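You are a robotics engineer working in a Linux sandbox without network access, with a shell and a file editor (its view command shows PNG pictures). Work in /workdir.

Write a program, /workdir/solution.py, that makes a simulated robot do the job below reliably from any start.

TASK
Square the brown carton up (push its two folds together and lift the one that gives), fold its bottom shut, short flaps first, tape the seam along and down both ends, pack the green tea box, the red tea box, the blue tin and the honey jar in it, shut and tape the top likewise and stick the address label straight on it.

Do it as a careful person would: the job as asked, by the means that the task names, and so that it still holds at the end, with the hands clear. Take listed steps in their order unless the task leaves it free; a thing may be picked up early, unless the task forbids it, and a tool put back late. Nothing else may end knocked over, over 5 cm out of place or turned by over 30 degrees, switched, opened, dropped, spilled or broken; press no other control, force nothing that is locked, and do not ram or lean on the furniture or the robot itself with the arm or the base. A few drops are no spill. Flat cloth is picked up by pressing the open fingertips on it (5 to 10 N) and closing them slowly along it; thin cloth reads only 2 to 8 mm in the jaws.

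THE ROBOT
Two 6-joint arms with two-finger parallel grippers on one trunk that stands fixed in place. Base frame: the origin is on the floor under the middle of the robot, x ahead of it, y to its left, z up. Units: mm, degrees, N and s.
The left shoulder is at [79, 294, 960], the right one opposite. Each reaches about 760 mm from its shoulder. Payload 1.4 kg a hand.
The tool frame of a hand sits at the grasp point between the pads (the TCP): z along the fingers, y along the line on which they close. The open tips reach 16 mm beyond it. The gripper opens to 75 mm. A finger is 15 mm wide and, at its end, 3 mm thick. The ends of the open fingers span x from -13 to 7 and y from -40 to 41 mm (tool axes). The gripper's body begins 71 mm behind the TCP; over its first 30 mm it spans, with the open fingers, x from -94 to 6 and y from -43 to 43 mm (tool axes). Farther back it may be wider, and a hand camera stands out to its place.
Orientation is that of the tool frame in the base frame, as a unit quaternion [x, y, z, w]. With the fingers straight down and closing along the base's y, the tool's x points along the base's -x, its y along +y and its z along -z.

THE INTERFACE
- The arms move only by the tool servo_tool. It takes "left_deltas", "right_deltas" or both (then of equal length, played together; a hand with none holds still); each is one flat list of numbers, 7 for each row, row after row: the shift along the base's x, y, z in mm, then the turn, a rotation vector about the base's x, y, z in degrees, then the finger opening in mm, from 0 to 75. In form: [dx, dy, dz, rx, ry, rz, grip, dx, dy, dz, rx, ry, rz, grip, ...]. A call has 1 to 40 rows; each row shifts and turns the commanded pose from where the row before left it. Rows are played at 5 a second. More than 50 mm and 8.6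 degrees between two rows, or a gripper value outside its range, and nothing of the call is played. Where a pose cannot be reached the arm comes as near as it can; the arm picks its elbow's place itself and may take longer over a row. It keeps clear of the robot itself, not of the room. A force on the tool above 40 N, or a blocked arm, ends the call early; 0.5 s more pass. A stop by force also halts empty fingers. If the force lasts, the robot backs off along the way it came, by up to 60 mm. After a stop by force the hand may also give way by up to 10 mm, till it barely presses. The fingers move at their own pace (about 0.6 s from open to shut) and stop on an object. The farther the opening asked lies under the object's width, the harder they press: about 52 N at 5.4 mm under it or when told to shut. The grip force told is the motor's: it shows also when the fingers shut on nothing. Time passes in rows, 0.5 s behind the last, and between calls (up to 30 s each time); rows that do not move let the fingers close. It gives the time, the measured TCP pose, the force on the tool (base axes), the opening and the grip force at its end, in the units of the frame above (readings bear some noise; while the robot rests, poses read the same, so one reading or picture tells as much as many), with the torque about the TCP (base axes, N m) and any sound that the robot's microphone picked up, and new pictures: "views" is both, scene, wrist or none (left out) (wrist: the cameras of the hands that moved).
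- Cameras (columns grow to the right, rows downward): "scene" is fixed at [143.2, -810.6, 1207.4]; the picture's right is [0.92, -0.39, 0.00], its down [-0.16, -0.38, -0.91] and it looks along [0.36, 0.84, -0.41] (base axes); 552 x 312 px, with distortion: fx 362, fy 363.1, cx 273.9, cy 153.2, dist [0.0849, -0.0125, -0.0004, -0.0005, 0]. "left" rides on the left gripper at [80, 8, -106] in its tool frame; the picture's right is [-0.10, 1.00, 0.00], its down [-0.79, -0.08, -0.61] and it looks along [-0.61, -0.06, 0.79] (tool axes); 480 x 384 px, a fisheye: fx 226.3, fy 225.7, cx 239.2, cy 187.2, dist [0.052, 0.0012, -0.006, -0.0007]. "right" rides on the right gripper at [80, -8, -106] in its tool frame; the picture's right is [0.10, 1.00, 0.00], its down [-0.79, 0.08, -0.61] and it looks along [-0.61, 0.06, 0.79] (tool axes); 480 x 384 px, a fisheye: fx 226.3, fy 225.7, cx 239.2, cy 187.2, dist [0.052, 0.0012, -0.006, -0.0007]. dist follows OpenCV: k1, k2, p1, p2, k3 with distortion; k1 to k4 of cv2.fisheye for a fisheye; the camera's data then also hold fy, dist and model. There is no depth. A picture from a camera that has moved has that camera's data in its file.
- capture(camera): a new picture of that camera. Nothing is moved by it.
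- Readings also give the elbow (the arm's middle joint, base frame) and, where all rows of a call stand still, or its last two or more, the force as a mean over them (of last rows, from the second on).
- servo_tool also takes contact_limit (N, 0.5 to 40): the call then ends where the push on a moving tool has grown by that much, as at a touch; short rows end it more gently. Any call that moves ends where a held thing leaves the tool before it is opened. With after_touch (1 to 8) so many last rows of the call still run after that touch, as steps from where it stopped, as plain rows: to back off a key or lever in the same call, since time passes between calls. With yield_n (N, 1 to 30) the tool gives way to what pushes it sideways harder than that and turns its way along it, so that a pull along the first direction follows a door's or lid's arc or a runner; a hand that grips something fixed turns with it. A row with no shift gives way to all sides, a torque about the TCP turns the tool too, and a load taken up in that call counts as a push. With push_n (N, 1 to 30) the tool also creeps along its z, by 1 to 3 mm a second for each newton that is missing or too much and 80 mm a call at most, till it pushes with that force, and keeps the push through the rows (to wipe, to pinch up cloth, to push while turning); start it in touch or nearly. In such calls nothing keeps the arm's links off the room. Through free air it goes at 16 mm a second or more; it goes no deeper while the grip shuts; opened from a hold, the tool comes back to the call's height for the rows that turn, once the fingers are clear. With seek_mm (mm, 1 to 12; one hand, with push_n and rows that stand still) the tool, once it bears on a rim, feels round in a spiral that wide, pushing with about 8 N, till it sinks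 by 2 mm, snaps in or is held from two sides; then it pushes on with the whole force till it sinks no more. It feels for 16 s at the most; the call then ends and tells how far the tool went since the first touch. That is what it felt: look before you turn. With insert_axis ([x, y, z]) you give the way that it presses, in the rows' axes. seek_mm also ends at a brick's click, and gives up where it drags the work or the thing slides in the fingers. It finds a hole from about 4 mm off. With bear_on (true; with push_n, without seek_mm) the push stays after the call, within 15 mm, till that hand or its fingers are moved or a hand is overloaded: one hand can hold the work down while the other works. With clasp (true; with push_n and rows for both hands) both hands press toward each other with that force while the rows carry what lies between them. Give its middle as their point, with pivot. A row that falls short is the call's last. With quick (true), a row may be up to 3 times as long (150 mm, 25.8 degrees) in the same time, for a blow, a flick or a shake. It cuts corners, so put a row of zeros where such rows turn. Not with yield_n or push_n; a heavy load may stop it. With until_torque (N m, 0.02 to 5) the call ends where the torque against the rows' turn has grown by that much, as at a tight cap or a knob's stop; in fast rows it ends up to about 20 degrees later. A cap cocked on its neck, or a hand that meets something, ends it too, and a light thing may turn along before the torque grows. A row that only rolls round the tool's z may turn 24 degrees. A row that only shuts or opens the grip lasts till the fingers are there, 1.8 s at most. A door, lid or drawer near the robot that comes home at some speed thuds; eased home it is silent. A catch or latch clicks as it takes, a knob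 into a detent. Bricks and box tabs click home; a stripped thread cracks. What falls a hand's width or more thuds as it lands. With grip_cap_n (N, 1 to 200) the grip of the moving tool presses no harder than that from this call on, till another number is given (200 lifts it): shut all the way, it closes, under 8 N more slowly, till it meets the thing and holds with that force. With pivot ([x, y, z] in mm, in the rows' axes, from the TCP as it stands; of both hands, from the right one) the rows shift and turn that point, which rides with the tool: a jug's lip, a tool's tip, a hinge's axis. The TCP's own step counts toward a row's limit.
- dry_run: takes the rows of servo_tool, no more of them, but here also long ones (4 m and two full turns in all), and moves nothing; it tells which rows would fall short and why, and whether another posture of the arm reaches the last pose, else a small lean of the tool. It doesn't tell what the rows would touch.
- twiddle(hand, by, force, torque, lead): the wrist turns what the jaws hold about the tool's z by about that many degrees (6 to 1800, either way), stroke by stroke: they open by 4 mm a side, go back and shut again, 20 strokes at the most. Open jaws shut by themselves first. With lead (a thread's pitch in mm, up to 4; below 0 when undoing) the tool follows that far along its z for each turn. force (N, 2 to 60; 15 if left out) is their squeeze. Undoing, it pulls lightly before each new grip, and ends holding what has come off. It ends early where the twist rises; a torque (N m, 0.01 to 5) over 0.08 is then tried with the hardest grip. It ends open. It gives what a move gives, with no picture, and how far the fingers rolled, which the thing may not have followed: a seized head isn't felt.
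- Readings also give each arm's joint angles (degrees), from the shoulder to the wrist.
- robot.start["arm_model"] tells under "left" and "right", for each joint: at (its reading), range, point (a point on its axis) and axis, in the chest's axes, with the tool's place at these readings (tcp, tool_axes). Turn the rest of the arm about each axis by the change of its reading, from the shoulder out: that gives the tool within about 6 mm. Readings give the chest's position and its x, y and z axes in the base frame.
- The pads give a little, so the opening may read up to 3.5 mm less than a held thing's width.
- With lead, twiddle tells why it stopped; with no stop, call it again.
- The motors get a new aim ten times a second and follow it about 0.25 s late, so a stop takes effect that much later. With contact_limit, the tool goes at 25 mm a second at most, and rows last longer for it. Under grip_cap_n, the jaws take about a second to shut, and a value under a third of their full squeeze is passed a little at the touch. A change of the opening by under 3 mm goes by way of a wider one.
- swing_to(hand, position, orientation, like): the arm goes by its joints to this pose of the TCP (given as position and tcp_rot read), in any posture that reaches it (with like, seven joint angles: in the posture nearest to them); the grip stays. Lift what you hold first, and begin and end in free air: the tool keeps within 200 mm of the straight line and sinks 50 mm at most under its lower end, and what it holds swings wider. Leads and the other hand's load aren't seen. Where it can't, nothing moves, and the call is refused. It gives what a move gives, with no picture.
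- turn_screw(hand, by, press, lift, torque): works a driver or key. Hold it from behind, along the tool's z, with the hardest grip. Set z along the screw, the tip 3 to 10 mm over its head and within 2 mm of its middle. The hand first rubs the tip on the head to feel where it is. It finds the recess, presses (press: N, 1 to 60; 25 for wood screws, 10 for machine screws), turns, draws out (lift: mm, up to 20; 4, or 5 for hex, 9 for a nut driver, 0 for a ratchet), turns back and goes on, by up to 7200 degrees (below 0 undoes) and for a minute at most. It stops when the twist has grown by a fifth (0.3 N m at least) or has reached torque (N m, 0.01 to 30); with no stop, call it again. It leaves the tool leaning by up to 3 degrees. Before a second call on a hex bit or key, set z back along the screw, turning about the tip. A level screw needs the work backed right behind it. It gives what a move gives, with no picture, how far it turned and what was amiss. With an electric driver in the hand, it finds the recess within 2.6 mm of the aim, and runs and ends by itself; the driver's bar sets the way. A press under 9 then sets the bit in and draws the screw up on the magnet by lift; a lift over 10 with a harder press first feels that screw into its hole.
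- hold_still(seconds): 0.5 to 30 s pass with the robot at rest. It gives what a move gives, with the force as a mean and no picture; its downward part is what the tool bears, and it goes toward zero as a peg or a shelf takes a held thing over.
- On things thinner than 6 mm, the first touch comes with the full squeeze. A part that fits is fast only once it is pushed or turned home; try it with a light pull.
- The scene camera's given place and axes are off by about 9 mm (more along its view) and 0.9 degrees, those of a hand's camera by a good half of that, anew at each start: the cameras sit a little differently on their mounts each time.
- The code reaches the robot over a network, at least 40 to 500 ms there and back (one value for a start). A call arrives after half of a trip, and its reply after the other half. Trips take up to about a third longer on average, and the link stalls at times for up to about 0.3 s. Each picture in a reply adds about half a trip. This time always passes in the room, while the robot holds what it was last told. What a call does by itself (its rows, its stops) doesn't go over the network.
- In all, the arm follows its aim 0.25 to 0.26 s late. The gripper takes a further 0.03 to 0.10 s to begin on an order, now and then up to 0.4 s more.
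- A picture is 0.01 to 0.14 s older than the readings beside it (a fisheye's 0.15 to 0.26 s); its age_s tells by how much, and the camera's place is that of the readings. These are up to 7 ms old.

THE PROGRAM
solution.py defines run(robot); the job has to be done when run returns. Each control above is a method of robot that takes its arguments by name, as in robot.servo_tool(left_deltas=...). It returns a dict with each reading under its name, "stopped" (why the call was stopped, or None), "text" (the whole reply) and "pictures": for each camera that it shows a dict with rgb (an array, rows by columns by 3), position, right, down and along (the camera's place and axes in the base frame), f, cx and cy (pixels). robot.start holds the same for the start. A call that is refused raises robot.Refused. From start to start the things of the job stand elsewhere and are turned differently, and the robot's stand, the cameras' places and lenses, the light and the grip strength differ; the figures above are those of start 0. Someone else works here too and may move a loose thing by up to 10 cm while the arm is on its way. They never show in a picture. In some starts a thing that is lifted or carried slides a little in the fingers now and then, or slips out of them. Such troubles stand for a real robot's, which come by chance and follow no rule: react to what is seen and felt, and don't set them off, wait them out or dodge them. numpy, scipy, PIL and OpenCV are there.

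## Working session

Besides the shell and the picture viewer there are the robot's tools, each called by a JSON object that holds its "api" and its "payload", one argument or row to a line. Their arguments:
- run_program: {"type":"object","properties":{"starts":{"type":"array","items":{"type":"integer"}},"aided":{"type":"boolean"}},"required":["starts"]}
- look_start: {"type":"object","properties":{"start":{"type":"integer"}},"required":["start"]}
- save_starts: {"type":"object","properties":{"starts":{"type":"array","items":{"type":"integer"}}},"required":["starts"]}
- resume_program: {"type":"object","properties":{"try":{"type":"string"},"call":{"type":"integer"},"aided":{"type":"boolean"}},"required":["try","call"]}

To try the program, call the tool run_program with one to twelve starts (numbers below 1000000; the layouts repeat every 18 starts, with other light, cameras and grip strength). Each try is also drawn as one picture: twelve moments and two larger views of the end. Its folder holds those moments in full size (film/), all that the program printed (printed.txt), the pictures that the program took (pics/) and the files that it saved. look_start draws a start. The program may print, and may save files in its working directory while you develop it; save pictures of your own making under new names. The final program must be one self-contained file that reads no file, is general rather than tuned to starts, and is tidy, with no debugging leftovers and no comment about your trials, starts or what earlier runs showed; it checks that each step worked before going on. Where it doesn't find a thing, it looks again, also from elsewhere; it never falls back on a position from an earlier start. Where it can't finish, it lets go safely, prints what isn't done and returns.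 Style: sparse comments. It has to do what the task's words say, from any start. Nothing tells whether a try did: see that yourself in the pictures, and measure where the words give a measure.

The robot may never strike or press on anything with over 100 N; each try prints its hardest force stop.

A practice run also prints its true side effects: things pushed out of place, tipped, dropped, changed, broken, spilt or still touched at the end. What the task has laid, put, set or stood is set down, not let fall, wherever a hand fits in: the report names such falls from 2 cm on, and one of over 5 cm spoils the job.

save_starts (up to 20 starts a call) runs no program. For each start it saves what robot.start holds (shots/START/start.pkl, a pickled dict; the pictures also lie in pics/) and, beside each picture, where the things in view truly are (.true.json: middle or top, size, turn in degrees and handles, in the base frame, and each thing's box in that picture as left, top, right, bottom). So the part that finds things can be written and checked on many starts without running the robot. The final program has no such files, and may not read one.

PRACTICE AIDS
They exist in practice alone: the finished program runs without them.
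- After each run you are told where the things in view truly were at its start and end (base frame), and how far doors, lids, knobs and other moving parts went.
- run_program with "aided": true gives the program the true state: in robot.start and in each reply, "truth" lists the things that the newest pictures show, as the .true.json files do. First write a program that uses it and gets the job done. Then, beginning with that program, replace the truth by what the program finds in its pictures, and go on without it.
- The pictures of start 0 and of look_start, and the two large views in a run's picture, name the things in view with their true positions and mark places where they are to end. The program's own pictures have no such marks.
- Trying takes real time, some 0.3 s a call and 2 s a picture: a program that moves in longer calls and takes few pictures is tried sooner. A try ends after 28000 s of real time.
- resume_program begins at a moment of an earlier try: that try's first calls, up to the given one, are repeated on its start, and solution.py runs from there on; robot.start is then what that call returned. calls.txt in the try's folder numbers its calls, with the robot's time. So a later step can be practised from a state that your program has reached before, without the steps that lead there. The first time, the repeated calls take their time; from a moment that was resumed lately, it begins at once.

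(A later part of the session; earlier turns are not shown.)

```bash
cd /workdir && cat src/kin.py src/body.py && cat lib.py | head -120
```

```text
import copy
from contextlib import suppress

import cv2
import numpy as np
from scipy.ndimage import gaussian_filter1d
from scipy.spatial.transform import Rotation as Rot

HANDS = ('left', 'right')
SIDE = {'left': 1.0, 'right': -1.0}
X, Y, Z = np.eye(3)


def unit(v):
    v = np.asarray(v, float)
    return v / np.linalg.norm(v)


def turn(axis, deg):
    K = np.cross(np.eye(3), unit(axis))
    a = np.radians(deg)[..., None, None]
    return np.eye(3) + np.sin(a) * K + (1.0 - np.cos(a)) * (K @ K)


def rotvec(R):
    return Rot.from_matrix(R).as_rotvec(degrees=True)


def from_rotvec(v):
    return Rot.from_rotvec(v, degrees=True).as_matrix()


def sd(deg):
    return np.sin(np.radians(deg))


def cd(deg):
    return np.cos(np.radians(deg))


def pose(p=(0, 0, 0), R=np.eye(3)):
    T = np.zeros(np.broadcast_shapes(np.shape(p)[:-1], np.shape(R)[:-2]) + (4, 4))
    T[..., :3, :3], T[..., :3, 3], T[..., 3, 3] = R, p, 1.0
    return T


def spun(axis, deg):
    return pose(R=turn(axis, deg))


def inv(T):
    return np.linalg.inv(T)


def at(T, p):
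    return np.asarray(p, float) @ T[:3, :3].T + T[:3, 3]


def heading(v):
    return np.degrees(np.arctan2(v[1], v[0]))


def axes(z, x):
    """Axes with the given z, and x as near to the given one as may be."""
    z = unit(z)
    x = unit(np.asarray(x, float) - z * np.dot(x, z))
    return np.column_stack([x, np.cross(z, x), z])


def blend(A, B, t):
    return pose(A[:3, 3] + t * (B[:3, 3] - A[:3, 3]), from_rotvec(t * rotvec(B[:3, :3] @ A[:3, :3].T)) @ A[:3, :3])


def wrap(a, period=360.0):
    return (a + period / 2) % period - period / 2


def grid(*ranges):
    return np.stack(np.meshgrid(*ranges, indexing='ij'), -1).reshape(-1, len(ranges)).astype(float)


LOW = np.array([-148.0, -88.0, 20.0, -88.0, 2.0, -118.0])
HIGH = np.array([173.0, 118.0, 175.0, 88.0, 178.0, 118.0])
STIFFNESS = np.array([80.0, 80.0, 80.0, 10.0, 10.0, 10.0])


def chain(hand, q):
    """Tool pose, and each joint's point and axis, at the six joint angles."""
    s = SIDE[hand]
    q = np.moveaxis(np.asarray(q, float), -1, 0)
    R = turn(Z, -s * q[0])
    p1 = np.array([60.0, 300.0 * s, 960.0]) + 0.0 * R[..., 0]
    p2 = p1 + 20.0 * R[..., 0]
    p3 = p2 + 264.0 * (R @ turn(Y, q[1]))[..., 2]
    p4 = p3 + 252.2 * (R @ turn(Y, q[1] + q[2] - 13.76))[..., 2]
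    R4 = R @ turn(Y, q[1] + q[2] + q[3])
    p5 = p4 + 74.0 * R4[..., 2]
    R5 = R4 @ turn(X, -s * (q[4] - 90.0))
    R6 = R5 @ turn(Z, -s * q[5])
    return (pose(p5 + R6 @ [44.0, 0.0, 166.2], R6), np.stack([p1, p2, p3, p4, p5, p5], -2),
            np.stack([-s * R[..., 2], R[..., 1], R[..., 1], R[..., 1], -s * R4[..., 0], -s * R5[..., 2]], -2))


def joints(hand, T):
    """Joint angles for a tool pose and their least margin in degrees (below 0: out of reach)."""
    s = SIDE[hand]
    w = np.moveaxis(T[..., :3, :] @ [-44.0, 0.0, -166.2, 1.0] - [60.0, 300.0 * s, 960.0], -1, 0)
    az = heading(w)
    M = turn(Z, -az) @ T[..., :3, :3]
    pitch = wrap(heading([M[..., 2, 2], M[..., 0, 2]]) - 135.0) + 135.0
    side = np.degrees(np.arcsin(np.clip(-M[..., 1, 2], -1, 1)))
    roll = heading([M[..., 1, 1], M[..., 1, 0]])
    r, h = np.hypot(w[0], w[1]) - 20.0 - 74.0 * sd(pitch), w[2] - 74.0 * cd(pitch)
    c = (r * r + h * h - 264.0 ** 2 - 252.2 ** 2) / (2 * 264.0 * 252.2)
    bend = np.degrees(np.arccos(np.clip(c, -1, 1)))
    q2, q3 = heading([h, r]) - heading([264.0 + 252.2 * cd(bend), 252.2 * sd(bend)]), bend + 13.76
    q = np.stack([-s * az, q2, q3, pitch - q2 - q3, 90.0 - s * side, -s * roll], -1)
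    return q, np.minimum(q - LOW, HIGH - q).min(-1) - 100.0 * np.maximum(0.0, c - 1.0)


TABLE = 740.0
TIP = np.array([-3.0, 0.0, 16.0])
FINGER = np.array([(2, 14.5, 1.6), (-8, 14.5, 1.6), (3, 3, 3), (-19, 3, 3), (1, -11, 4.5), (-15, -11, 4.5),
                   (-31, -11, 4.5), (0, -27, 7), (-22, -27, 7), (-43, -27, 7), (-5, -45, 12), (-32, -45, 12),
                   (-57, -45, 12), (-5, -61, 12), (-42, -62, 12), (-80, -62, 12)])
PALM = np.array([(x, y, -79, 14) for x in (-8, -44, -80) for y in (-30, 0, 30)]
                + [(-44, 0, -112, 30), (-44, 0, -150, 32), (-44, 0, -188, 34), (-80, 0, -105, 16),
                   (0, 0, -126, 10), (25, 0, -124, 11), (52, 0, -122, 12), (82, 0, -116, 22)], float)
RADII = np.concatenate([FINGER[:, 2], FINGER[:, 2], PALM[:, 3], [42, 44, 36, 36, 40, 45, 55, 45, 45, 45, 48]])
ROOM = np.concatenate([np.tile(np.clip(0.14 * (16 - FINGER[:, 1]), 2, 12), 2), np.full(len(PALM), 14), np.full(11, 20)])
HAND = 2 * len(FINGER) + len(PALM)
UPPER = np.arange(len(RADII) - 4, len(RADII))
LENS = {h: pose([79.4, 7.9 * s, -106.1], axes([-0.61, -0.06 * s, 0.79], [-0.1 * s, 1, 0])) for h, s in SIDE.items()}
TIPS = np.r_[:4, len(FINGER):len(FINGER) + 4]


def box(T, lo, hi):
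    lo, hi = np.array(lo, float), np.array(hi, float)
    return inv(T @ pose((lo + hi) / 2)), np.abs(hi - lo) / 2


def gaps(P, boxes):
    """Distance of each point from the nearest box; one with two half sizes is round."""
    flat = P.reshape(-1, 3).T
    best = np.full(flat.shape[1], 1e3)
    for T, half in boxes:
        p = np.abs(T[:3, :3] @ flat + T[:3, 3:])
        d = (p if len(half) == 3 else np.array([np.hypot(p[0], p[1]), p[2]])) - half[:, None]
        best = np.minimum(best, np.sqrt((np.maximum(d, 0) ** 2).sum(0)) + np.minimum(d.max(0), 0))
    return best.reshape(P.shape[:-1])


def apart(P, Q, radii):
    square = (P * P).sum(-1)[..., None] + (Q * Q).sum(-1)[..., None, :] - 2 * P @ np.swapaxes(Q, -1, -2)
    return (np.sqrt(np.abs(square)) - radii).min(-1)


STAND = box(np.eye(4), [-300, -420, 788], [168, 420, 860])
MAST = box(np.eye(4), [-100, -40, 0], [0, 40, 2000])
TOP = box(np.eye(4), [0, -2000, 0], [2000, 2000, TABLE])
USUAL = np.r_[0, 0.15, np.zeros(12), -1.3, 0, -0.95, 0]
DOUBT = np.r_[0.25, 0.25, 0.3, 2.3, 1.3, 2.1, 4.3, 3.5, 4.6, 0.35, 0.45, 0.3, 10.0, 2.3, 1.5, 0.13, 0.3, 0.2]


class Arm:
    """Geometry of one arm. Joint angles are as read; poses are as they truly are."""

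    def __init__(self, hand):
        self.hand = hand
        self.state, self.gain = USUAL, np.array([0.975, 1.0, 1.04], np.float32)
        self.hold()

    @property
    def state(self):
        return self.errors

    @state.setter
    def state(self, errors):
        foot = pose([60.0, 300.0 * SIDE[self.hand], 900.0])
        self.errors, self.offset = errors, errors[:6]
        self.mount = pose(errors[6:9], from_rotvec(errors[9:12]))
        self.base = foot @ pose(errors[12:15], from_rotvec(errors[15:18])) @ inv(foot)

    def hold(self, balls=np.zeros((0, 4)), weight=0.0, centre=(0, 0, 0)):
        self.held, self.weight, self.centre = np.array(balls, float), weight, centre
        self.radii = np.concatenate([RADII, self.held[:, 3]])
        self.room = np.concatenate([ROOM, np.full(len(balls), 10.0)])

    def sag(self, q):
        """What the gears give, unread, under the hand and its load."""
        return 0.1 * (self.give(q, -11.0 * Z, (-35, 0, -122)) + self.give(q, -self.weight * Z, self.centre))

    def tool(self, q):
        return self.base @ chain(self.hand, q + self.offset + self.sag(q))[0]

    def solve(self, T):
        q, margin = joints(self.hand, inv(self.base) @ T)
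        q = q - self.offset
        return q, np.minimum(np.minimum(q - LOW, HIGH - q).min(-1), margin + 5.0)

    def give(self, q, force, point):
        """How far the joints must be aimed past q to put this force on a point of the tool."""
        T, P, A = chain(self.hand, q + self.offset)
        arms = (T[..., :3, :3] @ np.asarray(point, float)[..., None])[..., 0] + T[..., :3, 3]
        torque = (A * np.cross(arms[..., None, :] - P, np.asarray(force, float)[..., None, :])).sum(-1)
        return np.degrees(torque / 1000.0 / STIFFNESS)

    def stretch(self, q, give):
        """How far the aim lies past the tool, as a share of what the robot allows before it takes the arm for blocked."""
        return np.linalg.norm((chain(self.hand, q + give)[0] - chain(self.hand, q)[0])[..., :3, 3], axis=-1) / 86.0

    def outreach(self, q):
        """How far the wrist is from the shoulder's upright axis, near which the arm loses its way."""
        P = chain(self.hand, q)[1]
        return ((P[..., 4, :] - P[..., 0, :]) * (P[..., 1, :] - P[..., 0, :])).sum(-1) / 20.0

    def balls(self, q, grip):
        T, P, A = chain(self.hand, q + self.offset)
        fingers = [np.column_stack([FINGER[:, 0], s * (grip / 2 + FINGER[:, 2]), FINGER[:, 1]]) for s in (1, -1)]
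        place = lambda p: p @ np.swapaxes(T[..., :3, :3], -1, -2) + T[..., None, :3, 3]
        _, p2, p3, p4, p5, _ = np.moveaxis(P, -2, 0)
        links = ([p5 + 65.0 * SIDE[self.hand] * A[..., 4, :]] + [p4 + t * (p3 - p4) for t in np.linspace(0, 1, 6)]
                 + [p3 + t * (p2 - p3) for t in (0.25, 0.5, 0.75, 1.0)])
        return at(self.base, np.concatenate([place(np.vstack(fingers + [PALM[:, :3]])), np.stack(links, -2),
                                             place(self.held[:, :3])], -2))

    def clearance(self, q, grip, boxes, touched=(), other=None, wanted=None):
        """Least gap round the arm as a share of what is wanted; the fingertips may meet the touched boxes."""
        P = self.balls(q, grip)
        gap = gaps(P, touched)
        gap[..., TIPS] = 1e3
        gap = np.minimum(gap, gaps(P, boxes))
        free = np.r_[:HAND, len(RADII):len(self.radii)]
        gap[..., free] = np.minimum(gap[..., free], apart(P[..., free, :], P[..., UPPER, :], RADII[UPPER] + 6.0))
        if other is not None:
            gap = np.minimum(gap, apart(P, *other) - 10.0)
        return ((gap - self.radii) / (wanted or self.room)).min(-1)

    def leeway(self, q, grip):
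        """Like clearance, for the gap that the robot itself reckons it has to its stand."""
        P = at(inv(self.base), self.balls(q - self.offset, grip))[..., :len(RADII), :]
        return (gaps(P, [STAND]) - RADII).min(-1) / 8.0
import json,pickle,glob
for f in ('kin','body','shape','cam','rig','find','carton','tape','pack','job','dev'): exec(compile(open(f'/workdir/src/{f}.py').read(),f'/workdir/src/{f}.py','exec'))
print=_print
np.set_printoptions(precision=1, suppress=True, linewidth=200)
from PIL import Image
def start(i): return pickle.load(open(f'/workdir/shots/{i}/start.pkl','rb'))
def truth(i):
    T={}
    for c in ['scene','right','left']:
        for t in json.load(open(f'/workdir/shots/{i}/pics/000_{c}.true.json'))['things']: T[t['name']]=t
    return T
def rundir(k):
    if k==-1: return sorted(glob.glob('/workdir/runs/*'))[-1]
    if isinstance(k,tuple): return sorted(glob.glob(f'/workdir/runs/{k[0]:03d}_*start{k[1]}'))[0]
    return sorted(glob.glob(f'/workdir/runs/{int(k):03d}_*'))[0]
def log(k):
    out=[]
    with open(rundir(k)+'/log.pkl','rb') as f:
        while True:
            try: out.append(pickle.load(f))
            except EOFError: return out
def ortho(v,z,x0,x1,y0,y1,res=2):
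    xs=np.arange(x1,x0,-res); ys=np.arange(y1,y0,-res)
    P=np.stack(list(np.meshgrid(xs,ys,indexing='ij'))+[np.full((len(xs),len(ys)),z)],-1).astype(float)
    m=v.project(P).astype(np.float32)
    return cv2.remap(v.rgb,m[...,0],m[...,1],cv2.INTER_LINEAR)
def tile(ims,cols,out='/workdir/v/a.png'):
    h=max(i.shape[0] for i in ims); w=max(i.shape[1] for i in ims)
    W=np.zeros((h*((len(ims)+cols-1)//cols),w*cols,3),np.uint8)
    for k,i in enumerate(ims):
        if i.ndim==2: i=np.dstack([i]*3)
        W[k//cols*h:k//cols*h+i.shape[0],k%cols*w:k%cols*w+i.shape[1]]=i
    Image.fromarray(W).save(out)

def flat_truth(T):
    T={k.replace('brown carton ',''):v for k,v in T.items()}
    M={'brown carton':(0,0),'left wall':(-35,0),'back wall':(149.9,0),'right wall':(185.2,0),'left bottom flap':(-35,-84.9),'left top flap':(-35,84.9),'right bottom flap':(185.2,-84.9),'right top flap':(185.2,84.9),'front bottom flap':(0,-88.8),'front top flap':(0,88.8),'back bottom flap':(149.9,-88.8),'back top flap':(149.9,88.8)}
    a=np.array([complex(*M[k]) for k in M if k in T]); b=np.array([complex(*T[k]['centre'][:2]) for k in M if k in T])
    r=np.vdot(a-a.mean(),b-b.mean()); r/=abs(r); o=b.mean()-r*a.mean()
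    return pose([o.real,o.imag,740],turn(Z,np.degrees(np.angle(r))))

def plan(v,F,x0,x1,y0,y1,res=.5,grid=20):
    xs=np.arange(x0,x1,res); ys=np.arange(y1,y0,-res)
    P=np.stack(list(np.meshgrid(xs,ys))+[np.zeros((len(ys),len(xs)))],-1)
    m=v.project(at(F,P)).astype(np.float32)
    im=cv2.remap(v.rgb,m[...,0],m[...,1],cv2.INTER_CUBIC)
    if grid:
        for x in range(int(np.ceil(x0/grid))*grid,x1,grid):
            cv2.putText(im,str(x),(int((x-x0)/res)-8,10),0,.35,(255,255,0))
            for y in range(int(np.ceil(y0/grid))*grid,y1,grid):
                cv2.circle(im,(int((x-x0)/res),int((y1-y)/res)),1,(0,255,0),-1)
                cv2.putText(im,str(y),(0,int((y1-y)/res)+3),0,.35,(255,255,0))
    return im

def true_things(T):
    W={}
    for k in SHAPES:
        n={'tape gun':'red tape gun','leaflet':'carton leaflet'}.get(k,k)
        if n in T:
            t=T[n]; p=at(pose(t['centre'],turn(Z,t['yaw'])),[0,-94*(k=='leaflet'),0]); W[k]=Gun(*p[:2],t['yaw']) if k=='tape gun' else Thing(k,[*p[:2],740,t['yaw']])
    F=flat_truth(T); W['carton']=Carton(*at(F,[75,0,0])[:2],heading(F[:3,0]))
    return W
def survey(st,cal=False):
    T,V=pickle.load(open(f'/workdir/data/s{st}.pkl','rb')); arms={h:Arm(h) for h in HANDS}; out=[]
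    if cal:
        c=pickle.load(open('/workdir/cal.pkl','rb'))
        for h in HANDS: arms[h].state,arms[h].gain=c[st,h]
    for h,q,q0,pic in V:
        v=View(pic,arms[h],q,arms[h].balls(q,75),RADII); v.q0=q0; out.append(v)
    return true_things(T),arms,out
def draw(v,things,others=(),reach=2.5,sc=1):
    im=cv2.resize(np.clip(v.rgb,0,255).astype(np.uint8),None,fx=sc,fy=sc,interpolation=cv2.INTER_CUBIC)
    P,m,n,part,ok=v.edges([p for t in things for p in t.parts()],[p for t in others for p in t.parts()],reach); px=v.project(P)
    for p,a,o in zip(px,m,ok):
        p,a=[tuple(int(x) for x in (z+.5)*sc) for z in (p,a)]
        if o: cv2.line(im,p,a,(255,0,255))
        cv2.circle(im,p,1,(0,255,0) if o else (255,0,0),-1)
    return im[:int(280*sc)]
EDGES=[300,215,157,314,168,244,195,253,365,151,153,360,190,304,294,252,297,245]
class Fake:
    class Refused(Exception): pass
    fake=True
    def __init__(s,st):
        s.start=dict(start(st),text='',stopped=None); s.T={h:chain(h,np.delete(s.start[h+'_joint angles'],2))[0] for h in HANDS}; s.t=0
    def servo_tool(s,**k):
        r=dict(s.start)
        for h in HANDS:
            for row in np.reshape(k.get(h+'_deltas',[]),(-1,7)):
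                assert np.linalg.norm(row[:3])<50 and np.linalg.norm(row[3:6])<8.6,row
                s.T[h]=pose(s.T[h][:3,3]+row[:3],from_rotvec(row[3:6])@s.T[h][:3,:3])
            r[h+'_joint angles']=list(np.insert(joints(h,s.T[h])[0],2,0))
        s.t+=.7+k.get('seconds',0)+max(len(k.get(h+'_deltas',[])) for h in HANDS)/35
        r['time_s']=s.t; r['pictures']={}
        return r
    hold_still=servo_tool
def world(st,cls=None):
    g=(cls or Finder)(Fake(st)); g.things=true_things(pickle.load(open('/workdir/layouts.pkl','rb'))[st]); g.edge=EDGES[st]
    g.things.setdefault('leaflet',Thing('leaflet',[780,-200,740,-90]))
    return g
def trace(k,a,b=999,F=0,hands=HANDS):
    G=np.eye(4)
    for p in glob.glob(rundir(k)+'/state*')+glob.glob(rundir(k)+'/view*')[:1]:
        e=pickle.load(open(p,'rb')); G=e.get('self',e)['gauge']; break
    for r in log(k):
        if a<=r['n']<=b:
            T={short_name(t):t for t in r['truth']}; K,s=true_carton(T)
            if K is None: continue
            K=G@K; f=lambda v:str(np.round(v).astype(int).tolist()).replace(',','')
            print(r['n'],'%.0f'%r['time_s'],*[h[0]+f(at(inv(K)@r['tool'][h],TIP))+F*f(10*push(r,h)@K[:3,:3]) for h in hands],'C'+f(K[:3,3]),f(Rot.from_matrix(K[:3,:3]).as_euler('ZYX',degrees=True)),'sk%.0f'%s,
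              ' '.join('%s%.0f'%(''.join(w[0] for w in n.split()[:2]),t['now']) for n,t in sorted(T.items()) if 'flap' in n and abs(t['now'])>2 and abs(t['now']-90)>.6))
def views(k,*ns):
    out=[]; arms={}
    for p in sorted(glob.glob(rundir(k)+'/view*')):
        if not ns or int(p[-8:-5]) in ns:
            d=pickle.load(open(p,'rb')); v=View.__new__(View); v.__dict__.update(d); v.n=int(p[-8:-5])
            v.arm=arms.setdefault(d['arm']['hand'],Arm(d['arm']['hand'])); v.arm.__dict__.update(d['arm'])
            v.raw=cv2.GaussianBlur(v.raw.astype(np.float32),(0,0),.6); v.clear=v.clear.astype(np.float32); v.things={}
            for n,t in d['things'].items():
                v.things[n]=Carton(0,0,0) if n=='carton' else Gun(0,0,0) if n=='tape gun' else Thing(n,[]); v.things[n].__dict__.update(t)
            out.append(v)
```

```bash
cd /workdir && cat fake.py t2.py && head -c 3500 runs/071_start76/out.txt
```

```text
import sys,os,io
from lib import *
import lib
class Dry(Dev,[c for n,c in lib.__dict__.items() if n in('Folder','Taper','Packer','Job')][-1]):
    def view(s,h): pass
    def match(s,v,g,*a): return g[0]
    def pick(s,S,name):
        s.width=breadth(name); r=super().pick(S,name); s.width=22; return r
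    def show(s,*a,**k): pass
    def note(s,r): pass
    def pinches(s,h): return True
    def holds(s,h): return True
    def see_gun(s): return s.things['tape gun']
    def taped(s,x): return True
    def gauge_gun(s): return s.wield(HANDLE@spun(Y,7))
    def nipped(s,x): return True
    def heard(s,x): return True
    def jaws(s,h,grip,**k):
        super().jaws(h,grip,**k); return s.width if hasattr(s,'width') else 22
    def reach(s,h,T,force=(0,0,0),point=(0,0,0)):
        q=super().reach(h,T,force,point); s.real[tuple(q.round(4))]=super().reach(h,T); return q
    def take(s,r):
        super().take(r)
        if s.live: s.q={h:s.real.get(tuple(s.aim[h].round(4)),s.aim[h]) for h in HANDS}
    real={}
    def route(s,h,goal,grip):
        c=s.arm[h].clearance(goal,grip,[],other=s.shape(other(h)))
        if c<.3: lib.print('clash',*[f.function for f in inspect.stack()[3:7] if f.function!='approach'],h[0],'%.1f'%c)
        return super().route(h,goal,grip)
Stance.lag=lambda s,f:np.zeros(3)
def dry(st,f):
    out=[]; lib.print=lambda *a:out.append(' '.join(' '.join(map(str,a)).split()))
    g=world(st,Dry); g.st=st; t0=time.time()
    try: g.park(*HANDS); f(g)
    except Failed as e:
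        import traceback; lib.print('FAIL',e,*['%s:%d'%(t.name,t.lineno) for t in traceback.extract_tb(e.__traceback__) if 'src' in t.filename and 'rig' not in t.filename])
    return '%d cpu%.0f t%.0f '%(st,time.time()-t0,g.now['time_s'])+'; '.join(out).replace('why ','')
def one(f,st,a): return str(a)+dry(st,lambda g:f(g,*a))[1:]
def scan(f,st,args,n=300):
    import multiprocessing as mp
    with mp.Pool(2) as p:
        for l in p.starmap(one,[(f,st,a) for a in args],1): print(l[:n])
def each(f,starts=None):
    import multiprocessing as mp
    with mp.Pool(2) as p:
        for l in p.starmap(dry,[(s,f) for s in starts or [int(a) for a in sys.argv[1:]] or range(18)],1): print(l[:700])
def load(g,tag):
    for k,d in pickle.load(open('data/%s%d.pkl'%(tag,g.st),'rb')).items(): g.things[k].__dict__.update(d)
from fake import *
def f(g):
    g.why=2.5
    for k,(n,s) in enumerate(g.steps()[1:]):
        if k in (5,6,7,8): del g.things[GOODS[k-5]]; continue
        s()
        if k in (0,1,2,4,9,10): lib.print(k,g.carton.place[:3].round())
each(f)
edge 168.0 err 1 2 1 2 1 2
#38 t125 == s1 [2 0 0 0 0] dC[0 0 0][0 -0 -0] lw2
#54 t192 att [50 45 -74] dC[-1 -0 -1][-0 -0 0] lw2
#66 t213 pin 8.7 7.0 0.4 dC[0 -0 -3][0 -0 0] lw2
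#72 MOVED tape gun [4 7 0]
#73 t223 arc 0 [-6.3 -12.3 -18.9] [0.3 -7 -8.9] dC[-1 -0 -2][-0 -1 0] lw2
#80 t243 att [50 45 -74] dC[1 1 1][-0 -0 0] lw2
#94 t265 pin 8.8 5.9 0.8 dC[0 1 -1][-0 -1 0] lw2
#96 ['stopped in row 9 (right hand): the force on the tool passed its limit at 40 N (the readings are from after the stop); the commanded pose is now the measured one']
#98 TROUBLE a move was cut short square:1386 erect:1364 approach:2292 approach:745 travel:1036 travel:896 move:804 play:821
#109 t298 att [42 45 -79] dC[0 -0 -2][0 -1 0] lw2
#123 t322 pin 7.6 6.1 0.4 dC[1 -0 -3][-0 -1 0] lw2
#125 ['stopped in row 9 (right hand): the force on the tool passed its limit at 40 N (the readings are from after the stop); the commanded pose is now the measured one']
#127 TROUBLE a move was cut short square:1386 erect:1364 approach:2292 approach:745 travel:1036 travel:896 move:804 play:821
#138 t355 att [42 45 -79] dC[0 -0 -2][-0 -1 0] lw2
#151 t378 pin 6.9 6.2 1.1 dC[1 -0 -3][-0 -1 0] lw2
#158 t388 arc 0 [-13.2 -13.5 -18.3] [-2 -6.5 -8 ] dC[1 -0 -3][0 -1 0] lw2
#181 t447 att [50 45 -74] dC[-0 -2 -2][-0 -0 0] lw2
#193 t468 pin 9.7 7.5 -1.1 dC[1 -2 -4][-0 -0 0] lw2
#199 t477 arc 0 [2 -1.3 -2.6] [2.7 -7.5 -8.1] dC[-1 -2 -4][-0 -0 0] lw2
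#200 t479 arc 15 [-3.2 -4.2 2.4] [3.7 -8 -8 ] dC[-3 -2 -6][-0 0 0] lw14
#201 t482 arc 30 [-7.7 -6.4 1.6] [4.2 -8.6 -8.2] dC[-3 -3 -7][-1 0 0] fb-2 lw28
#202 t484 arc 50 [-3.3 -4.3 -2.2] [4.2 -8.6 -8.2] dC[-3 -3 -7][-0 0 0] lw49
#203 t487 arc 70 [1.4 -2.6 -1.4] [3.8 -8.8 -9 ] dC[-4 -2 -7][-0 0 0] lw69
#204 t490 arc 95 [2.4 -3.3 -0.5] [3.8 -8.8 -9 ] dC[-4 -2 -7][-0 0 -0] lw94
#205 t493 arc 115 [4.1 -2.1 -0.3] [4.1 -9 -9.1] dC[-4 -2 -6][0 0 0] lw114
#206 t495 arc 122 [4.2 -2.4 -0.9] [4.1 -9 -9.1] dC[-4 -1 -6][-0 0 -0] lw121
#207 t496 arc 127 [5.4 -2.5 0.1] [4.1 -9 -9.1] dC[-5 -2 -6][-0 0 0] lw127
#208 t497 arc 131 [4.8 -2 0.7] [4.1 -9 -9.1] dC[-6 -2 -7][-0 0 0] lw131
#209 t514 held r[-22 -100 129] dC[-6 -2 -6][-0 0 -0] lw132
#216 t536 == s2 [87 1 -0 1 -4] dC[1 -1 -1][0 0 -0] lw88
#226 t562 lead 2.5 dC[13 49 31][-86 34 32] lw79
#233 t579 == s3 [79 -1 2 2 -3] dC[2 -1 -1][-0 -0 -0] lw79
#245 t602 lead 2.7 dC[21 1 0][-0 0 -0] lw91
#271 t647 ends [3.3 2.9] l[-53 2 39] r[60 2 46] dC[-3 1 -0][-0 0 -0] lb110 lw88 rb94
#287 t680 deep 3.4 r[-77 -5 -6] dC[1 1 -0][0 0 -0] lb154 lw88 rb52
#294 t712 tucked [87.5 49.8 1.6 95.2 -2.7] dC[-1 -1 -1][-0 -0 -0] lb94 lw88 rb52
#305 t736 deep 2.8 r[58 25 39] dC[-3 -1 -1][0 -0 -0] lb94 lw88 rb101
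#312 t764 twist 2.5 [0.5 0.8 0 ] dC[-3 1 -1][0 0 -1] fb78 lb94 lw88 rb101
#324 t801 twist 2.5 [0.3 2.6 -3.8] dC[1 -2 -1][0 0 -0] bb78 fb39 lb94 lw90 rb89
#331 t820 == s4 [90 87 45 93 36] dC[0 0 0][-0 0 -0] bb44 fb39 lb94 lw90 rb86
#335 t831 gun 0.81 [373 -513 740 12 0 0] dC[0 0 0][0 -0 -0] bb44 fb39 lb94 lw90 rb86
#358 t878 grasp 0.92 [-0.5 -1.1 0.2 0.6] dC[1 -3 0][0 0 0] bb90 fb90 lb94 lw90 rb90
#361 t882 122 7 [0 0 0] [-3 0 -2] r
#362 t884 122 22 [-0 0.3 -0.5] [-3 0 -3] r
#363 t885 122 36 [-0 0.7 -1 ] [-3 1 3] dC[0 -3 0][0 0 0] bb90 fb90 lb94 lw90 rb90
#364 t887 123 48 [-0 0.5 -0.6] [1 -0 -3] dC[1 -2 0][0 0 -0] bb90 fb90 lb94 lw90 rb90
#365 t889 124 62 [-0 0.8 -1.2] [1 -0 1]
#366 t890 119 70 [0 0.8 -1.1] [11 2 5]
#367 t891 119 70 [0.5 0.3 -0.4] [3 -1 -1]
#368 t892 104 70 [0.6 0.3 -0.5] [2 1 1]
#369 t894 100 63 [0.7 0.3 -0.4] [0 5 
```

```bash
cd /workdir && sed -n 120,200p lib.py && cat src/dev.py | head -125
```

```text
            out.append(v)
    return out
def true_model(v):
    T={k:t for k,t in v.truth.items() if t['n']>=v.n-1}; K,a=true_carton(T); K=v.gauge@K
    e=Rot.from_matrix(K[:3,:3]).as_euler('ZYX',degrees=True); c=Carton(0,0,0); c.roll=round(e[2]/90)*90.
    c.state=np.array([*K[:3,3],e[0],a]+[v.truth.get('%s %s flap'%(s,n),{}).get('now',0) for n in('bottom','top') for s in('right','back','left','front')])
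    return c.reversed() if v.things['carton'].state[9]>45 else c
def top(g,extra=(),sc=.3,tag=''):
    im=np.full((int(800*sc),int(1300*sc),3),235,np.uint8); px=lambda P:np.int32(np.c_[(480-P[:,1])*sc,(900-P[:,0])*sc])
    cv2.fillConvexPoly(im,px(np.array([[163,416],[163,-416],[0,-416],[0,416]])),(120,120,120)); cv2.polylines(im,[px(np.array([[g.edge,480],[g.edge,-900]]))],0,(0,120,120))
    col={'carton':(170,130,90),'leaflet':(255,255,255),'tape gun':(200,0,0),'label feeder':(40,40,40),'green tea box':(0,150,0),'red tea box':(220,60,60),'blue tin':(0,0,220),'honey jar':(220,180,0)}
    for t in g.things.values():
        for T,p in t.parts(): cv2.fillConvexPoly(im,cv2.convexHull(px(at(T,p.corners))),col.get(t.name,(0,0,0)))
    for t in extra:
        for T,p in t.parts(): cv2.polylines(im,[cv2.convexHull(px(at(T,p.corners)))],1,(200,0,200))
    cv2.putText(im,tag,(2,14),0,.5,(0,0,0)); im[-1]=0; im[:,-1]=0
    return im
def push(r,h):
    q=np.delete(r[h+'_joint angles'],2); a=Arm(h); G=np.array([a.give(q,e,TIP) for e in np.eye(3)]); w=STIFFNESS/np.array([.2,.5,.35,.035,.035,.045])
    return np.linalg.lstsq((G*w).T,(r['aim'][h]-q)*w,rcond=None)[0]
def dirs(k,a,b):
  for r in log(k):
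    if a<=r['n']<=b:
        T={short_name(t):t for t in r['truth']}; K,s=true_carton(T)
        if K is not None: print(r['n'],*[h[0]+str((100*(inv(K)@r['tool'][h])[:3,[2,1]].T).round().astype(int).ravel())+str(np.delete(r[h+'_joint angles'],2).round().astype(int)) for h in HANDS])
def rows(k,a,b,hands=HANDS,thing=None,q=False):
  f=lambda v:str(np.round(v).astype(int).tolist()).replace(',','')
  calls={int(l.split()[0].strip(':.')):l for l in open(rundir(k)+'/calls.txt') if l.split()[0].strip(':.').isdigit()}
  for r in log(k):
    if a<=r['n']<=b:
        T={short_name(t):t for t in r.get('truth',[])}; K,sk=true_carton(T)
        print(r['n'],'%.0f'%r['time_s'],*[h[0]+f(at(r['tool'][h],TIP))+f(10*r['tool'][h][:3,2])+'o%.0f'%r[h+'_opening']+(f(np.delete(r[h+'_joint angles'],2))+f(r['sent'][h]-np.delete(r[h+'_joint angles'],2)) if q else '') for h in hands],
              (f(T[thing]['centre'])+(' %.0f'%T[thing].get('yaw',0))+' t%.0f'%T[thing].get('tilt',0) if thing in T else '-') if thing else '' if K is None else f(K[:3,3])+f(Rot.from_matrix(K[:3,:3]).as_euler('ZYX',degrees=True)))
def true_gun(v):
    t=v.truth['tape gun']; return np.array([*at(v.gauge,t['centre'])[:2],TABLE,t['yaw']+heading(v.gauge[:3,0])])


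import pickle, time, glob, os, sys
np.set_printoptions(precision=1, suppress=True, linewidth=200, legacy='1.25')
_print = print
def print(*a):
    with open('out.txt', 'a') as f: _print(' '.join(' '.join(str(x) for x in a).replace('. ', ' ').replace('.]', ']').split()).replace('[ ', '['), file=f)
def short_name(t): return t['name'].replace('brown carton ', '').replace('red tape', 'tape').replace('carton leaflet', 'leaflet').replace('address ', '')
def true_carton(T):
    """Frame with z toward the bottom flaps, y toward the back wall; skew; flap angles (bottom first)."""
    a = [T[k]['now'] if k != 'back wall' else 180 - T[k]['now'] for k in ('left wall', 'right wall', 'back wall') if k in T]
    a = a[0] if a else 90.0
    e = np.array([cd(a), 0, sd(a)]); n = np.array([sd(a), 0, -cd(a)]); o = -75 * e
    side = {'front': (o, -Z, 50.75), 'back': (o + 150 * e, Z, 50.75), 'left': (-110 * X, -n, 47.25), 'right': (110 * X, n, 47.25)}
    A, B, D, E = [], [], [], []
    for k, (c, out, hv) in side.items():
        name = 'brown carton' if k == 'front' else k + ' wall'
        if name in T: A.append(c + 1.75 * out); B.append(T[name]['centre'])
        if k != 'front' and name in T: D.append(-Y); E.append(T[name]['axis'])
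        for end, s in (('top', 1), ('bottom', -1)):
            t = T.get('%s %s flap' % (k, end))
            if t: A.append(c + s * hv * Y + 1.75 * out); B.append(t['pivot']); D.append(np.cross(s * Y, -out)); E.append(t['axis'])
    if len(A) < 2: return None, a
    A, B = np.array(A), np.array(B, float)
    R = Rot.align_vectors(np.vstack([B - B.mean(0), 60 * np.array(E)]), np.vstack([A - A.mean(0), 60 * np.array(D)]))[0].as_matrix()
    return pose(B.mean(0) - R @ A.mean(0), R @ np.column_stack([X, Z, -Y])), a

class Dev:
    SKIP = ('robot', 'now', 'q', 'live', 'dice', 'load')
    def __init__(self, robot, res=None):
        self.truth, self.n, self.live, self.gauge = {}, 0, False, np.eye(4)
        super().__init__(robot)
        if res:
            for d in glob.glob('/workdir/runs/%03d_start*' % res):
                for p in glob.glob(d + '/state*.pkl'):
                    e = pickle.load(open(p, 'rb'))
                    if all(np.allclose(e['key'][k], robot.start[k], atol=.25) for k in e['key']): break
                else: continue
                break
            else: raise Exception('no state')
            self.restore(e)
        self.live = True
        self.note(self.now)
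    def restore(self, e):
        self.__dict__.update({k: v for k, v in e['self'].items() if k not in ('arm', 'things')})
        for h in HANDS: self.arm[h].__dict__.update(e['self']['arm'][h])
        self.things = {}
        for k, d in e['self']['things'].items():
            self.things[k] = Carton(0, 0, 0) if k == 'carton' else Gun(0, 0, 0) if k == 'tape gun' else Thing(k, []); self.things[k].__dict__.update(d)
    def mark(self, tag):
        d = {k: v for k, v in self.__dict__.items() if k not in self.SKIP}
        d.update(arm={h: self.arm[h].__dict__ for h in HANDS}, things={k: t.__dict__ for k, t in self.things.items()}, tag=tag)
        pickle.dump(dict(self=d, now={k: v for k, v in self.now.items() if k != 'pictures'}, key={k: self.now[k] for k in ('left_joint angles', 'right_joint angles')}), open('state%03d_%s.pkl' % (self.n, tag), 'wb'))
        self.show('== %s %s' % (tag, self.carton.state[4:9].round()), [])
    def take(self, r):
        super().take(r)
        if self.live:
            self.n += 1
            odd = [l[:170] for l in r['text'].split('\n') if l and not l.startswith(('left_', 'right_', 'time_s', 'chest')) and 'joints allow' not in l and 'stops so far' not in l and not l.startswith('heard: rip')]
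            if odd: print('   #%d' % self.n, odd)
            self.note(r)
    def note(self, r):
        for t in r.get('truth', []):
            k = short_name(t); old = self.truth.get(k)
            if k in (*GOODS, 'tape gun', 'label', 'label feeder'):
                h = min(HANDS, key=lambda h: np.linalg.norm(self.tool(h)[:3, 3] - t['centre'])); t = dict(t, inhand=at(inv(self.tool(h)), t['centre']), held=self.arm[h].weight > 0)
                if old and np.linalg.norm(np.subtract(old['centre'], t['centre'])) > 8 and min(np.linalg.norm(x.get('inhand', 0)) for x in (t, old)) > (190 if 'brown' in k else 75): print('   #%d MOVED' % self.n, k, np.subtract(t['centre'], old['centre']).round())
                if old and t['held'] and old.get('held') and np.linalg.norm(old['inhand']) < 70 and k in GOODS and np.linalg.norm(t['inhand'] - old['inhand']) > 4.5: print('   #%d SLID' % self.n, k, old['inhand'].round(), t['inhand'].round())
            self.truth[k] = dict(t, n=self.n)
        e = {k: v for k, v in r.items() if k != 'pictures'}
        with open('log.pkl', 'ab') as f: pickle.dump(dict(e, n=self.n, aim=self.aim, sent=self.sent, tool={h: self.tool(h) for h in HANDS}), f)
    def view(self, h):
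        v = super().view(h)
        pickle.dump(dict(v.__dict__, raw=np.asarray(self.now['pictures'][h]['rgb'], np.uint8), clear=v.clear.astype(np.uint8), arm=v.arm.__dict__, truth=self.truth, gauge=self.gauge, things={k: t.__dict__ for k, t in self.things.items()}), open('view%03d%s.pkl' % (self.n, h[0]), 'wb'))
        return v
    def survey(self):
        super().survey()
        if self.truth: 
            D = self.carton.T @ inv(true_carton(self.truth)[0]); self.gauge = pose([0, 0, 0], turn(Z, heading(D[:3, 0])))
            self.gauge[:2, 3] = (self.carton.state[:3] - at(self.gauge, true_carton(self.truth)[0][:3, 3]))[:2]
            print('edge', self.edge, 'err', *['%.0f' % self.err(k) for k in list(WHERE)[2:]])
    def err(self, k): return np.hypot(*(at(self.gauge, self.truth[k]['centre']) - self.things[k].state[:3])[:2]) if k in self.truth else -1
    def true(self):
        K, a = true_carton({k: t for k, t in self.truth.items() if t.get('n') == self.n})
        if K is not None:
            K = self.gauge @ K
            if K[:3, 2] @ self.carton.T[:3, 2] < -.5: K = K @ spun(X, 180)
        return K
    def stance(self, h, marks, grip, *a, **kw):
        S = super().stance(h, marks, grip, *a, **kw); rivals = kw.get('rivals'); boxes = self.boxes(*kw.get('without', ['carton']))
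        if S.cost > getattr(self, 'why', 1.5):
            arm = self.arm[h]; s = ''
            for k, (t, (T, F, touched)) in enumerate(zip(np.linspace(-.5, .5, len(marks)), marks)):
                q, m = arm.solve(T @ pose(R=from_rotvec(t * S.spin)) @ S.G); a = q + arm.give(q, F, inv(S.G)[:3, 3]); riv = rivals and rivals[min(k, len(rivals) - 1)]
                mm = np.minimum(np.minimum(a - LOW, HIGH - a) + 2, np.minimum(q - LOW, HIGH - q))
                P = arm.balls(q, grip); gt = (gaps(P, touched) - arm.radii) / arm.room; gt[TIPS] = 9; gb = (gaps(P, boxes) - arm.radii) / arm.room
                v = {'J%d' % (mm.argmin() + 1): min(m, mm.min()) / 9, 'carton%d' % gt.argmin(): gt.min(), 'room%d' % gb.argmin(): gb.min(), 'rival': arm.clearance(q, grip, [], other=riv), 'aimed': arm.clearance(a, grip, [], other=riv) + 1, 'lee': arm.leeway(a, grip)}
                s += ''.join(' %d:%s=%.1f' % (k, n, x) for n, x in v.items() if x < .5)
            S.why = " ".join(sorted({w.split(":")[1].split("=")[0][:4]: w for w in sorted(s.split(), key=lambda w: -float(w.split("=")[1]))}.values()))
        return S
    def show(self, tag='', hands=HANDS, tips=None, K=None):
        s = '#%d t%.0f %s' % (self.n, self.now['time_s'], tag); C = self.true()
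        for h in hands:
            s += ' %s%s' % (h[0], at(inv(K if K is not None else C if C is not None else self.carton.T) @ self.tool(h), (tips or {}).get(h, TIP)).round())
        T = {k: t for k, t in self.truth.items() if t.get('n') == self.n}
        if C is not None: D = inv(self.carton.T) @ C; s += ' dC%s%s' % (D[:3, 3].round(), rotvec(D[:3, :3]).round())
        s += ' ' + ' '.join('%s%.0f' % (''.join(w[0] for w in k.split()[:2]), t['now']) for k, t in sorted(T.items()) if 'now' in t and abs(t['now']) > 1.5 and k not in ('back wall', 'right wall' if 'left wall' in T else '') and not ('bottom' in k and self.carton.state[9] > 45))
        a, _, b = s.partition(' dC'); b = b.replace('-0 ', '0 ').replace('-0]', '0]'); print(a + (' dC' + b) * (b != getattr(self, 'said', 0))); self.said = b

def guarded(f):
    def run(robot):
        try: f(robot)
        except Exception as e:
            import traceback
            print('EXC', repr(e)[:200], *['%s:%d' % (t.name, t.lineno) for t in traceback.extract_tb(e.__traceback__)][1:])
    return run

import inspect
_approach = Stance.approach
def approach(S, *a):
    if hasattr(S, 'why'): print('why', inspect.stack()[1].function, S.hand[0], '%.1f' % S.cost, S.why)
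    _approach(S, *a)
Stance.approach = approach
```

```bash
cd /workdir && cat src/shape.py | sed -n 1,181p
```

```text
TEAL, CARD, GREEN, RED, GOLD, BLUE, WHITE, DARK, TAPE = range(9)


class Prism:
    """A convex prism along its own z; colour is that of its ends, or None where they are not looked for."""

    def __init__(self, outline, low, high, colour):
        p = np.array(outline, float)
        along = np.roll(p, -1, 0) - p
        size = np.linalg.norm(along, axis=1)
        out = np.column_stack([along[:, 1], -along[:, 0], 0 * size]) / size[:, None]
        self.low, self.high, self.colour = low, high, colour
        self.corners = np.vstack([np.column_stack([p, z + 0 * size]) for z in (low, high)])
        self.normals = np.vstack([out, -Z, Z])
        self.levels = (self.corners @ self.normals.T).max(0)
        spots = [(k, (i + 0.5) / n) for k, n in enumerate(np.ceil(size / 14.0).astype(int)) for i in range(n)]
        self.rim = np.array([(*(p[k] + t * along[k]), 0.0) for k, t in spots])
        self.out = out[[k for k, _ in spots]]

    def box(self, T):
        frame, half = box(T, self.corners.min(0), self.corners.max(0))
        return frame, half[len(self.corners) > 10:]

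    def cast(self, origin, rays):
        """Distance along each ray to the prism."""
        slope = rays @ self.normals.T
        slope[np.abs(slope) < 1e-9] = 1e-9
        t = (self.levels - self.normals @ origin) / slope
        near, far = np.where(slope < 0, t, -np.inf).max(-1), np.where(slope > 0, t, np.inf).min(-1)
        return np.where((near < far) & (near > 0), near, np.inf)


def slab(lo, hi, colour=None):
    return Prism([(lo[0], lo[1]), (hi[0], lo[1]), (hi[0], hi[1]), (lo[0], hi[1])], lo[2], hi[2], colour)


def drum(centre, radius, low, high, colour=None):
    a = np.arange(0, 360, 20)
    return Prism(centre + radius / cd(10) * np.column_stack([cd(a), sd(a)]), low, high, colour)


GOODS = ('green tea box', 'red tea box', 'blue tin', 'honey jar')
SHAPES = {
    'green tea box': [slab((-42.5, -26, 0), (42.5, 26, 40), GREEN)],
    'red tea box': [slab((-42.5, -26, 0), (42.5, 26, 40), RED)],
    'blue tin': [drum((0, 0), 28.5, 0, 39.5, GOLD)],
    'honey jar': [drum((0, 0), 23, 0, 30), drum((0, 0), 21.5, 30, 40.5, GOLD)],
    'label feeder': [slab((-60, -49, 0), (60, 59.5, 73.5), DARK), slab((-38.5, -83.3, 74.5), (38.5, 32, 75), WHITE)],
    'label': [slab((-57, -38, -0.5), (57, 38, 0), WHITE)],
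    'tape gun': [slab((-153, -27.5, 12), (-23, -7.5, 45), RED), drum((36, 8), 54, 5, 53, TAPE), drum((36, 8), 36.5, 4, 54, RED),
                 drum((141.5, -50.5), 12, 4, 54, DARK), Prism([(-38, -37), (143, -57), (148, -48), (65, 24), (-38, 19)], 0, 3, None)],
    'leaflet': [slab((-210, 0, -120), (210, 322, 0), WHITE)],
}


class Thing:
    """Something on the table; its state is x, y, z and heading."""

    def __init__(self, name, state):
        self.name, self.state = name, np.array(state, float)

    def changed(self, state):
        twin = copy.copy(self)
        twin.state = np.array(state, float)
        return twin

    @property
    def T(self):
        return pose(self.state[:3], turn(Z, self.state[3]))

    def parts(self):
        T = self.T @ spun(X, 54.5) if self.name == 'leaflet' else self.T
        return [(T, prism) for prism in SHAPES[self.name]]

    def boxes(self):
        return [prism.box(T) for T, prism in self.parts()]


AXIS = 29.0


class Gun(Thing):
    """The tape gun, resting on the table; its state goes on with its roll about the handle and its pitch."""

    def __init__(self, x, y, yaw, roll=0.0, pitch=0.0):
        super().__init__('tape gun', [x, y, TABLE, yaw, roll, pitch])
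        self.state[2] += TABLE - min(at(T, prism.corners)[:, 2].min() for T, prism in self.parts())

    @property
    def T(self):
        return super().T @ pose(AXIS * Z, turn(Y, self.state[5]) @ turn(X, self.state[4])) @ pose(-AXIS * Z)

    @property
    def place(self):
        return self.state[[0, 1, 3]]

    @property
    def tilt(self):
        return np.degrees(np.arccos(cd(self.state[4]) * cd(self.state[5])))

    def way(self, place):
        return np.array([*place[:2] - self.state[:2], wrap(place[2] - self.state[3])])

    def distance(self, place):
        """How far it is from lying face up at an x, y and heading."""
        return np.linalg.norm(self.way(place) * [1.0, 1.0, 1.5]) + 4.0 * self.tilt


LENGTH, WIDTH, HEIGHT, BOARD, FLAP, FLUTE = 220.0, 150.0, 101.5, 3.5, 75.8, 7.68
LID = HEIGHT / 2 + BOARD
RIGHT, BACK, LEFT, FRONT = range(4)
SKEW, NEAR, FAR = 4, slice(5, 9), slice(9, 13)
CREASES = [HEIGHT / 2 - BOARD, HEIGHT / 2] * 2
WALLS = [slab((-n / 2 - 1, -c, -BOARD / 2), (n / 2 + 1, c, BOARD / 2), CARD) for n, c in zip([WIDTH, LENGTH] * 2, CREASES)]
FLAPS = [slab((2.8 - n / 2, 0, -BOARD / 2), (n / 2 - 2.8, FLAP, BOARD / 2), CARD) for n in [WIDTH, LENGTH] * 4]


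class Carton(Thing):
    """T lies in the middle, with x along the length and z toward the end being worked on; roll turns it about x.

    The state goes on with the angle between the walls and those of the four near and the four far flaps.
    """

    def __init__(self, x, y, yaw):
        super().__init__('carton', [x, y, TABLE + 6.2, yaw, 2.1] + [0.0] * 8)
        self.roll = 90.0

    @property
    def T(self):
        return super().T @ spun(X, self.roll)

    def wall(self, k):
        skew = self.state[SKEW]
        side = pose(WIDTH / 2 * turn(Z, skew)[:, 0]) if k % 2 else pose(LENGTH / 2 * X, turn(Z, skew - 180.0))
        return spun(Z, 180.0 * (k // 2)) @ side @ pose(BOARD / 2 * Y)

    def hinge(self, k, angle=None):
        """Frame of flap k in the carton: x along its crease, y out of the carton, z toward its edge."""
        angle = self.state[5 + k] if angle is None else angle
        return self.wall(k % 4) @ spun(Y, 180.0 * (k // 4)) @ pose(CREASES[k % 4] * Z, turn(X, angle))

    def parts(self):
        frames = np.array([self.hinge(k) for k in range(8)] + [self.wall(k) for k in range(4)])
        return list(zip(self.T @ frames @ spun(X, 90.0), FLAPS + WALLS))

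    def folded(self, angles):
        state = self.state.copy()
        for k, angle in angles.items():
            state[5 + k] = angle
        return self.changed(state)

    def sheared(self, skew):
        """The same carton with its front wall left where it is."""
        state = self.state.copy()
        state[:3] = at(self.T, WIDTH / 2 * (turn(Z, skew) - turn(Z, state[SKEW]))[:, 0])
        state[SKEW] = skew
        return self.changed(state)

    def reversed(self):
        """The same carton, told from its other end."""
        order = np.array([RIGHT, FRONT, LEFT, BACK])
        twin = self.changed([*self.state[:SKEW], 180.0 - self.state[SKEW], *self.state[FAR][order], *self.state[NEAR][order]])
        twin.roll = wrap(self.roll + 180.0)
        return twin

    @property
    def closed(self):
        return self.state[FAR].min() > 80.0

    @property
    def place(self):
        return np.array([*self.state[[0, 1, 3]], self.roll])

    def placed(self, x, y, yaw, roll):
        """The same carton resting on the table elsewhere."""
        twin = self.changed([x, y, 0.0, yaw, *self.state[SKEW:]])
        twin.roll = roll
        twin.state[2] = TABLE - min(at(T, prism.corners)[:, 2].min() for T, prism in twin.parts())
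        return twin
```

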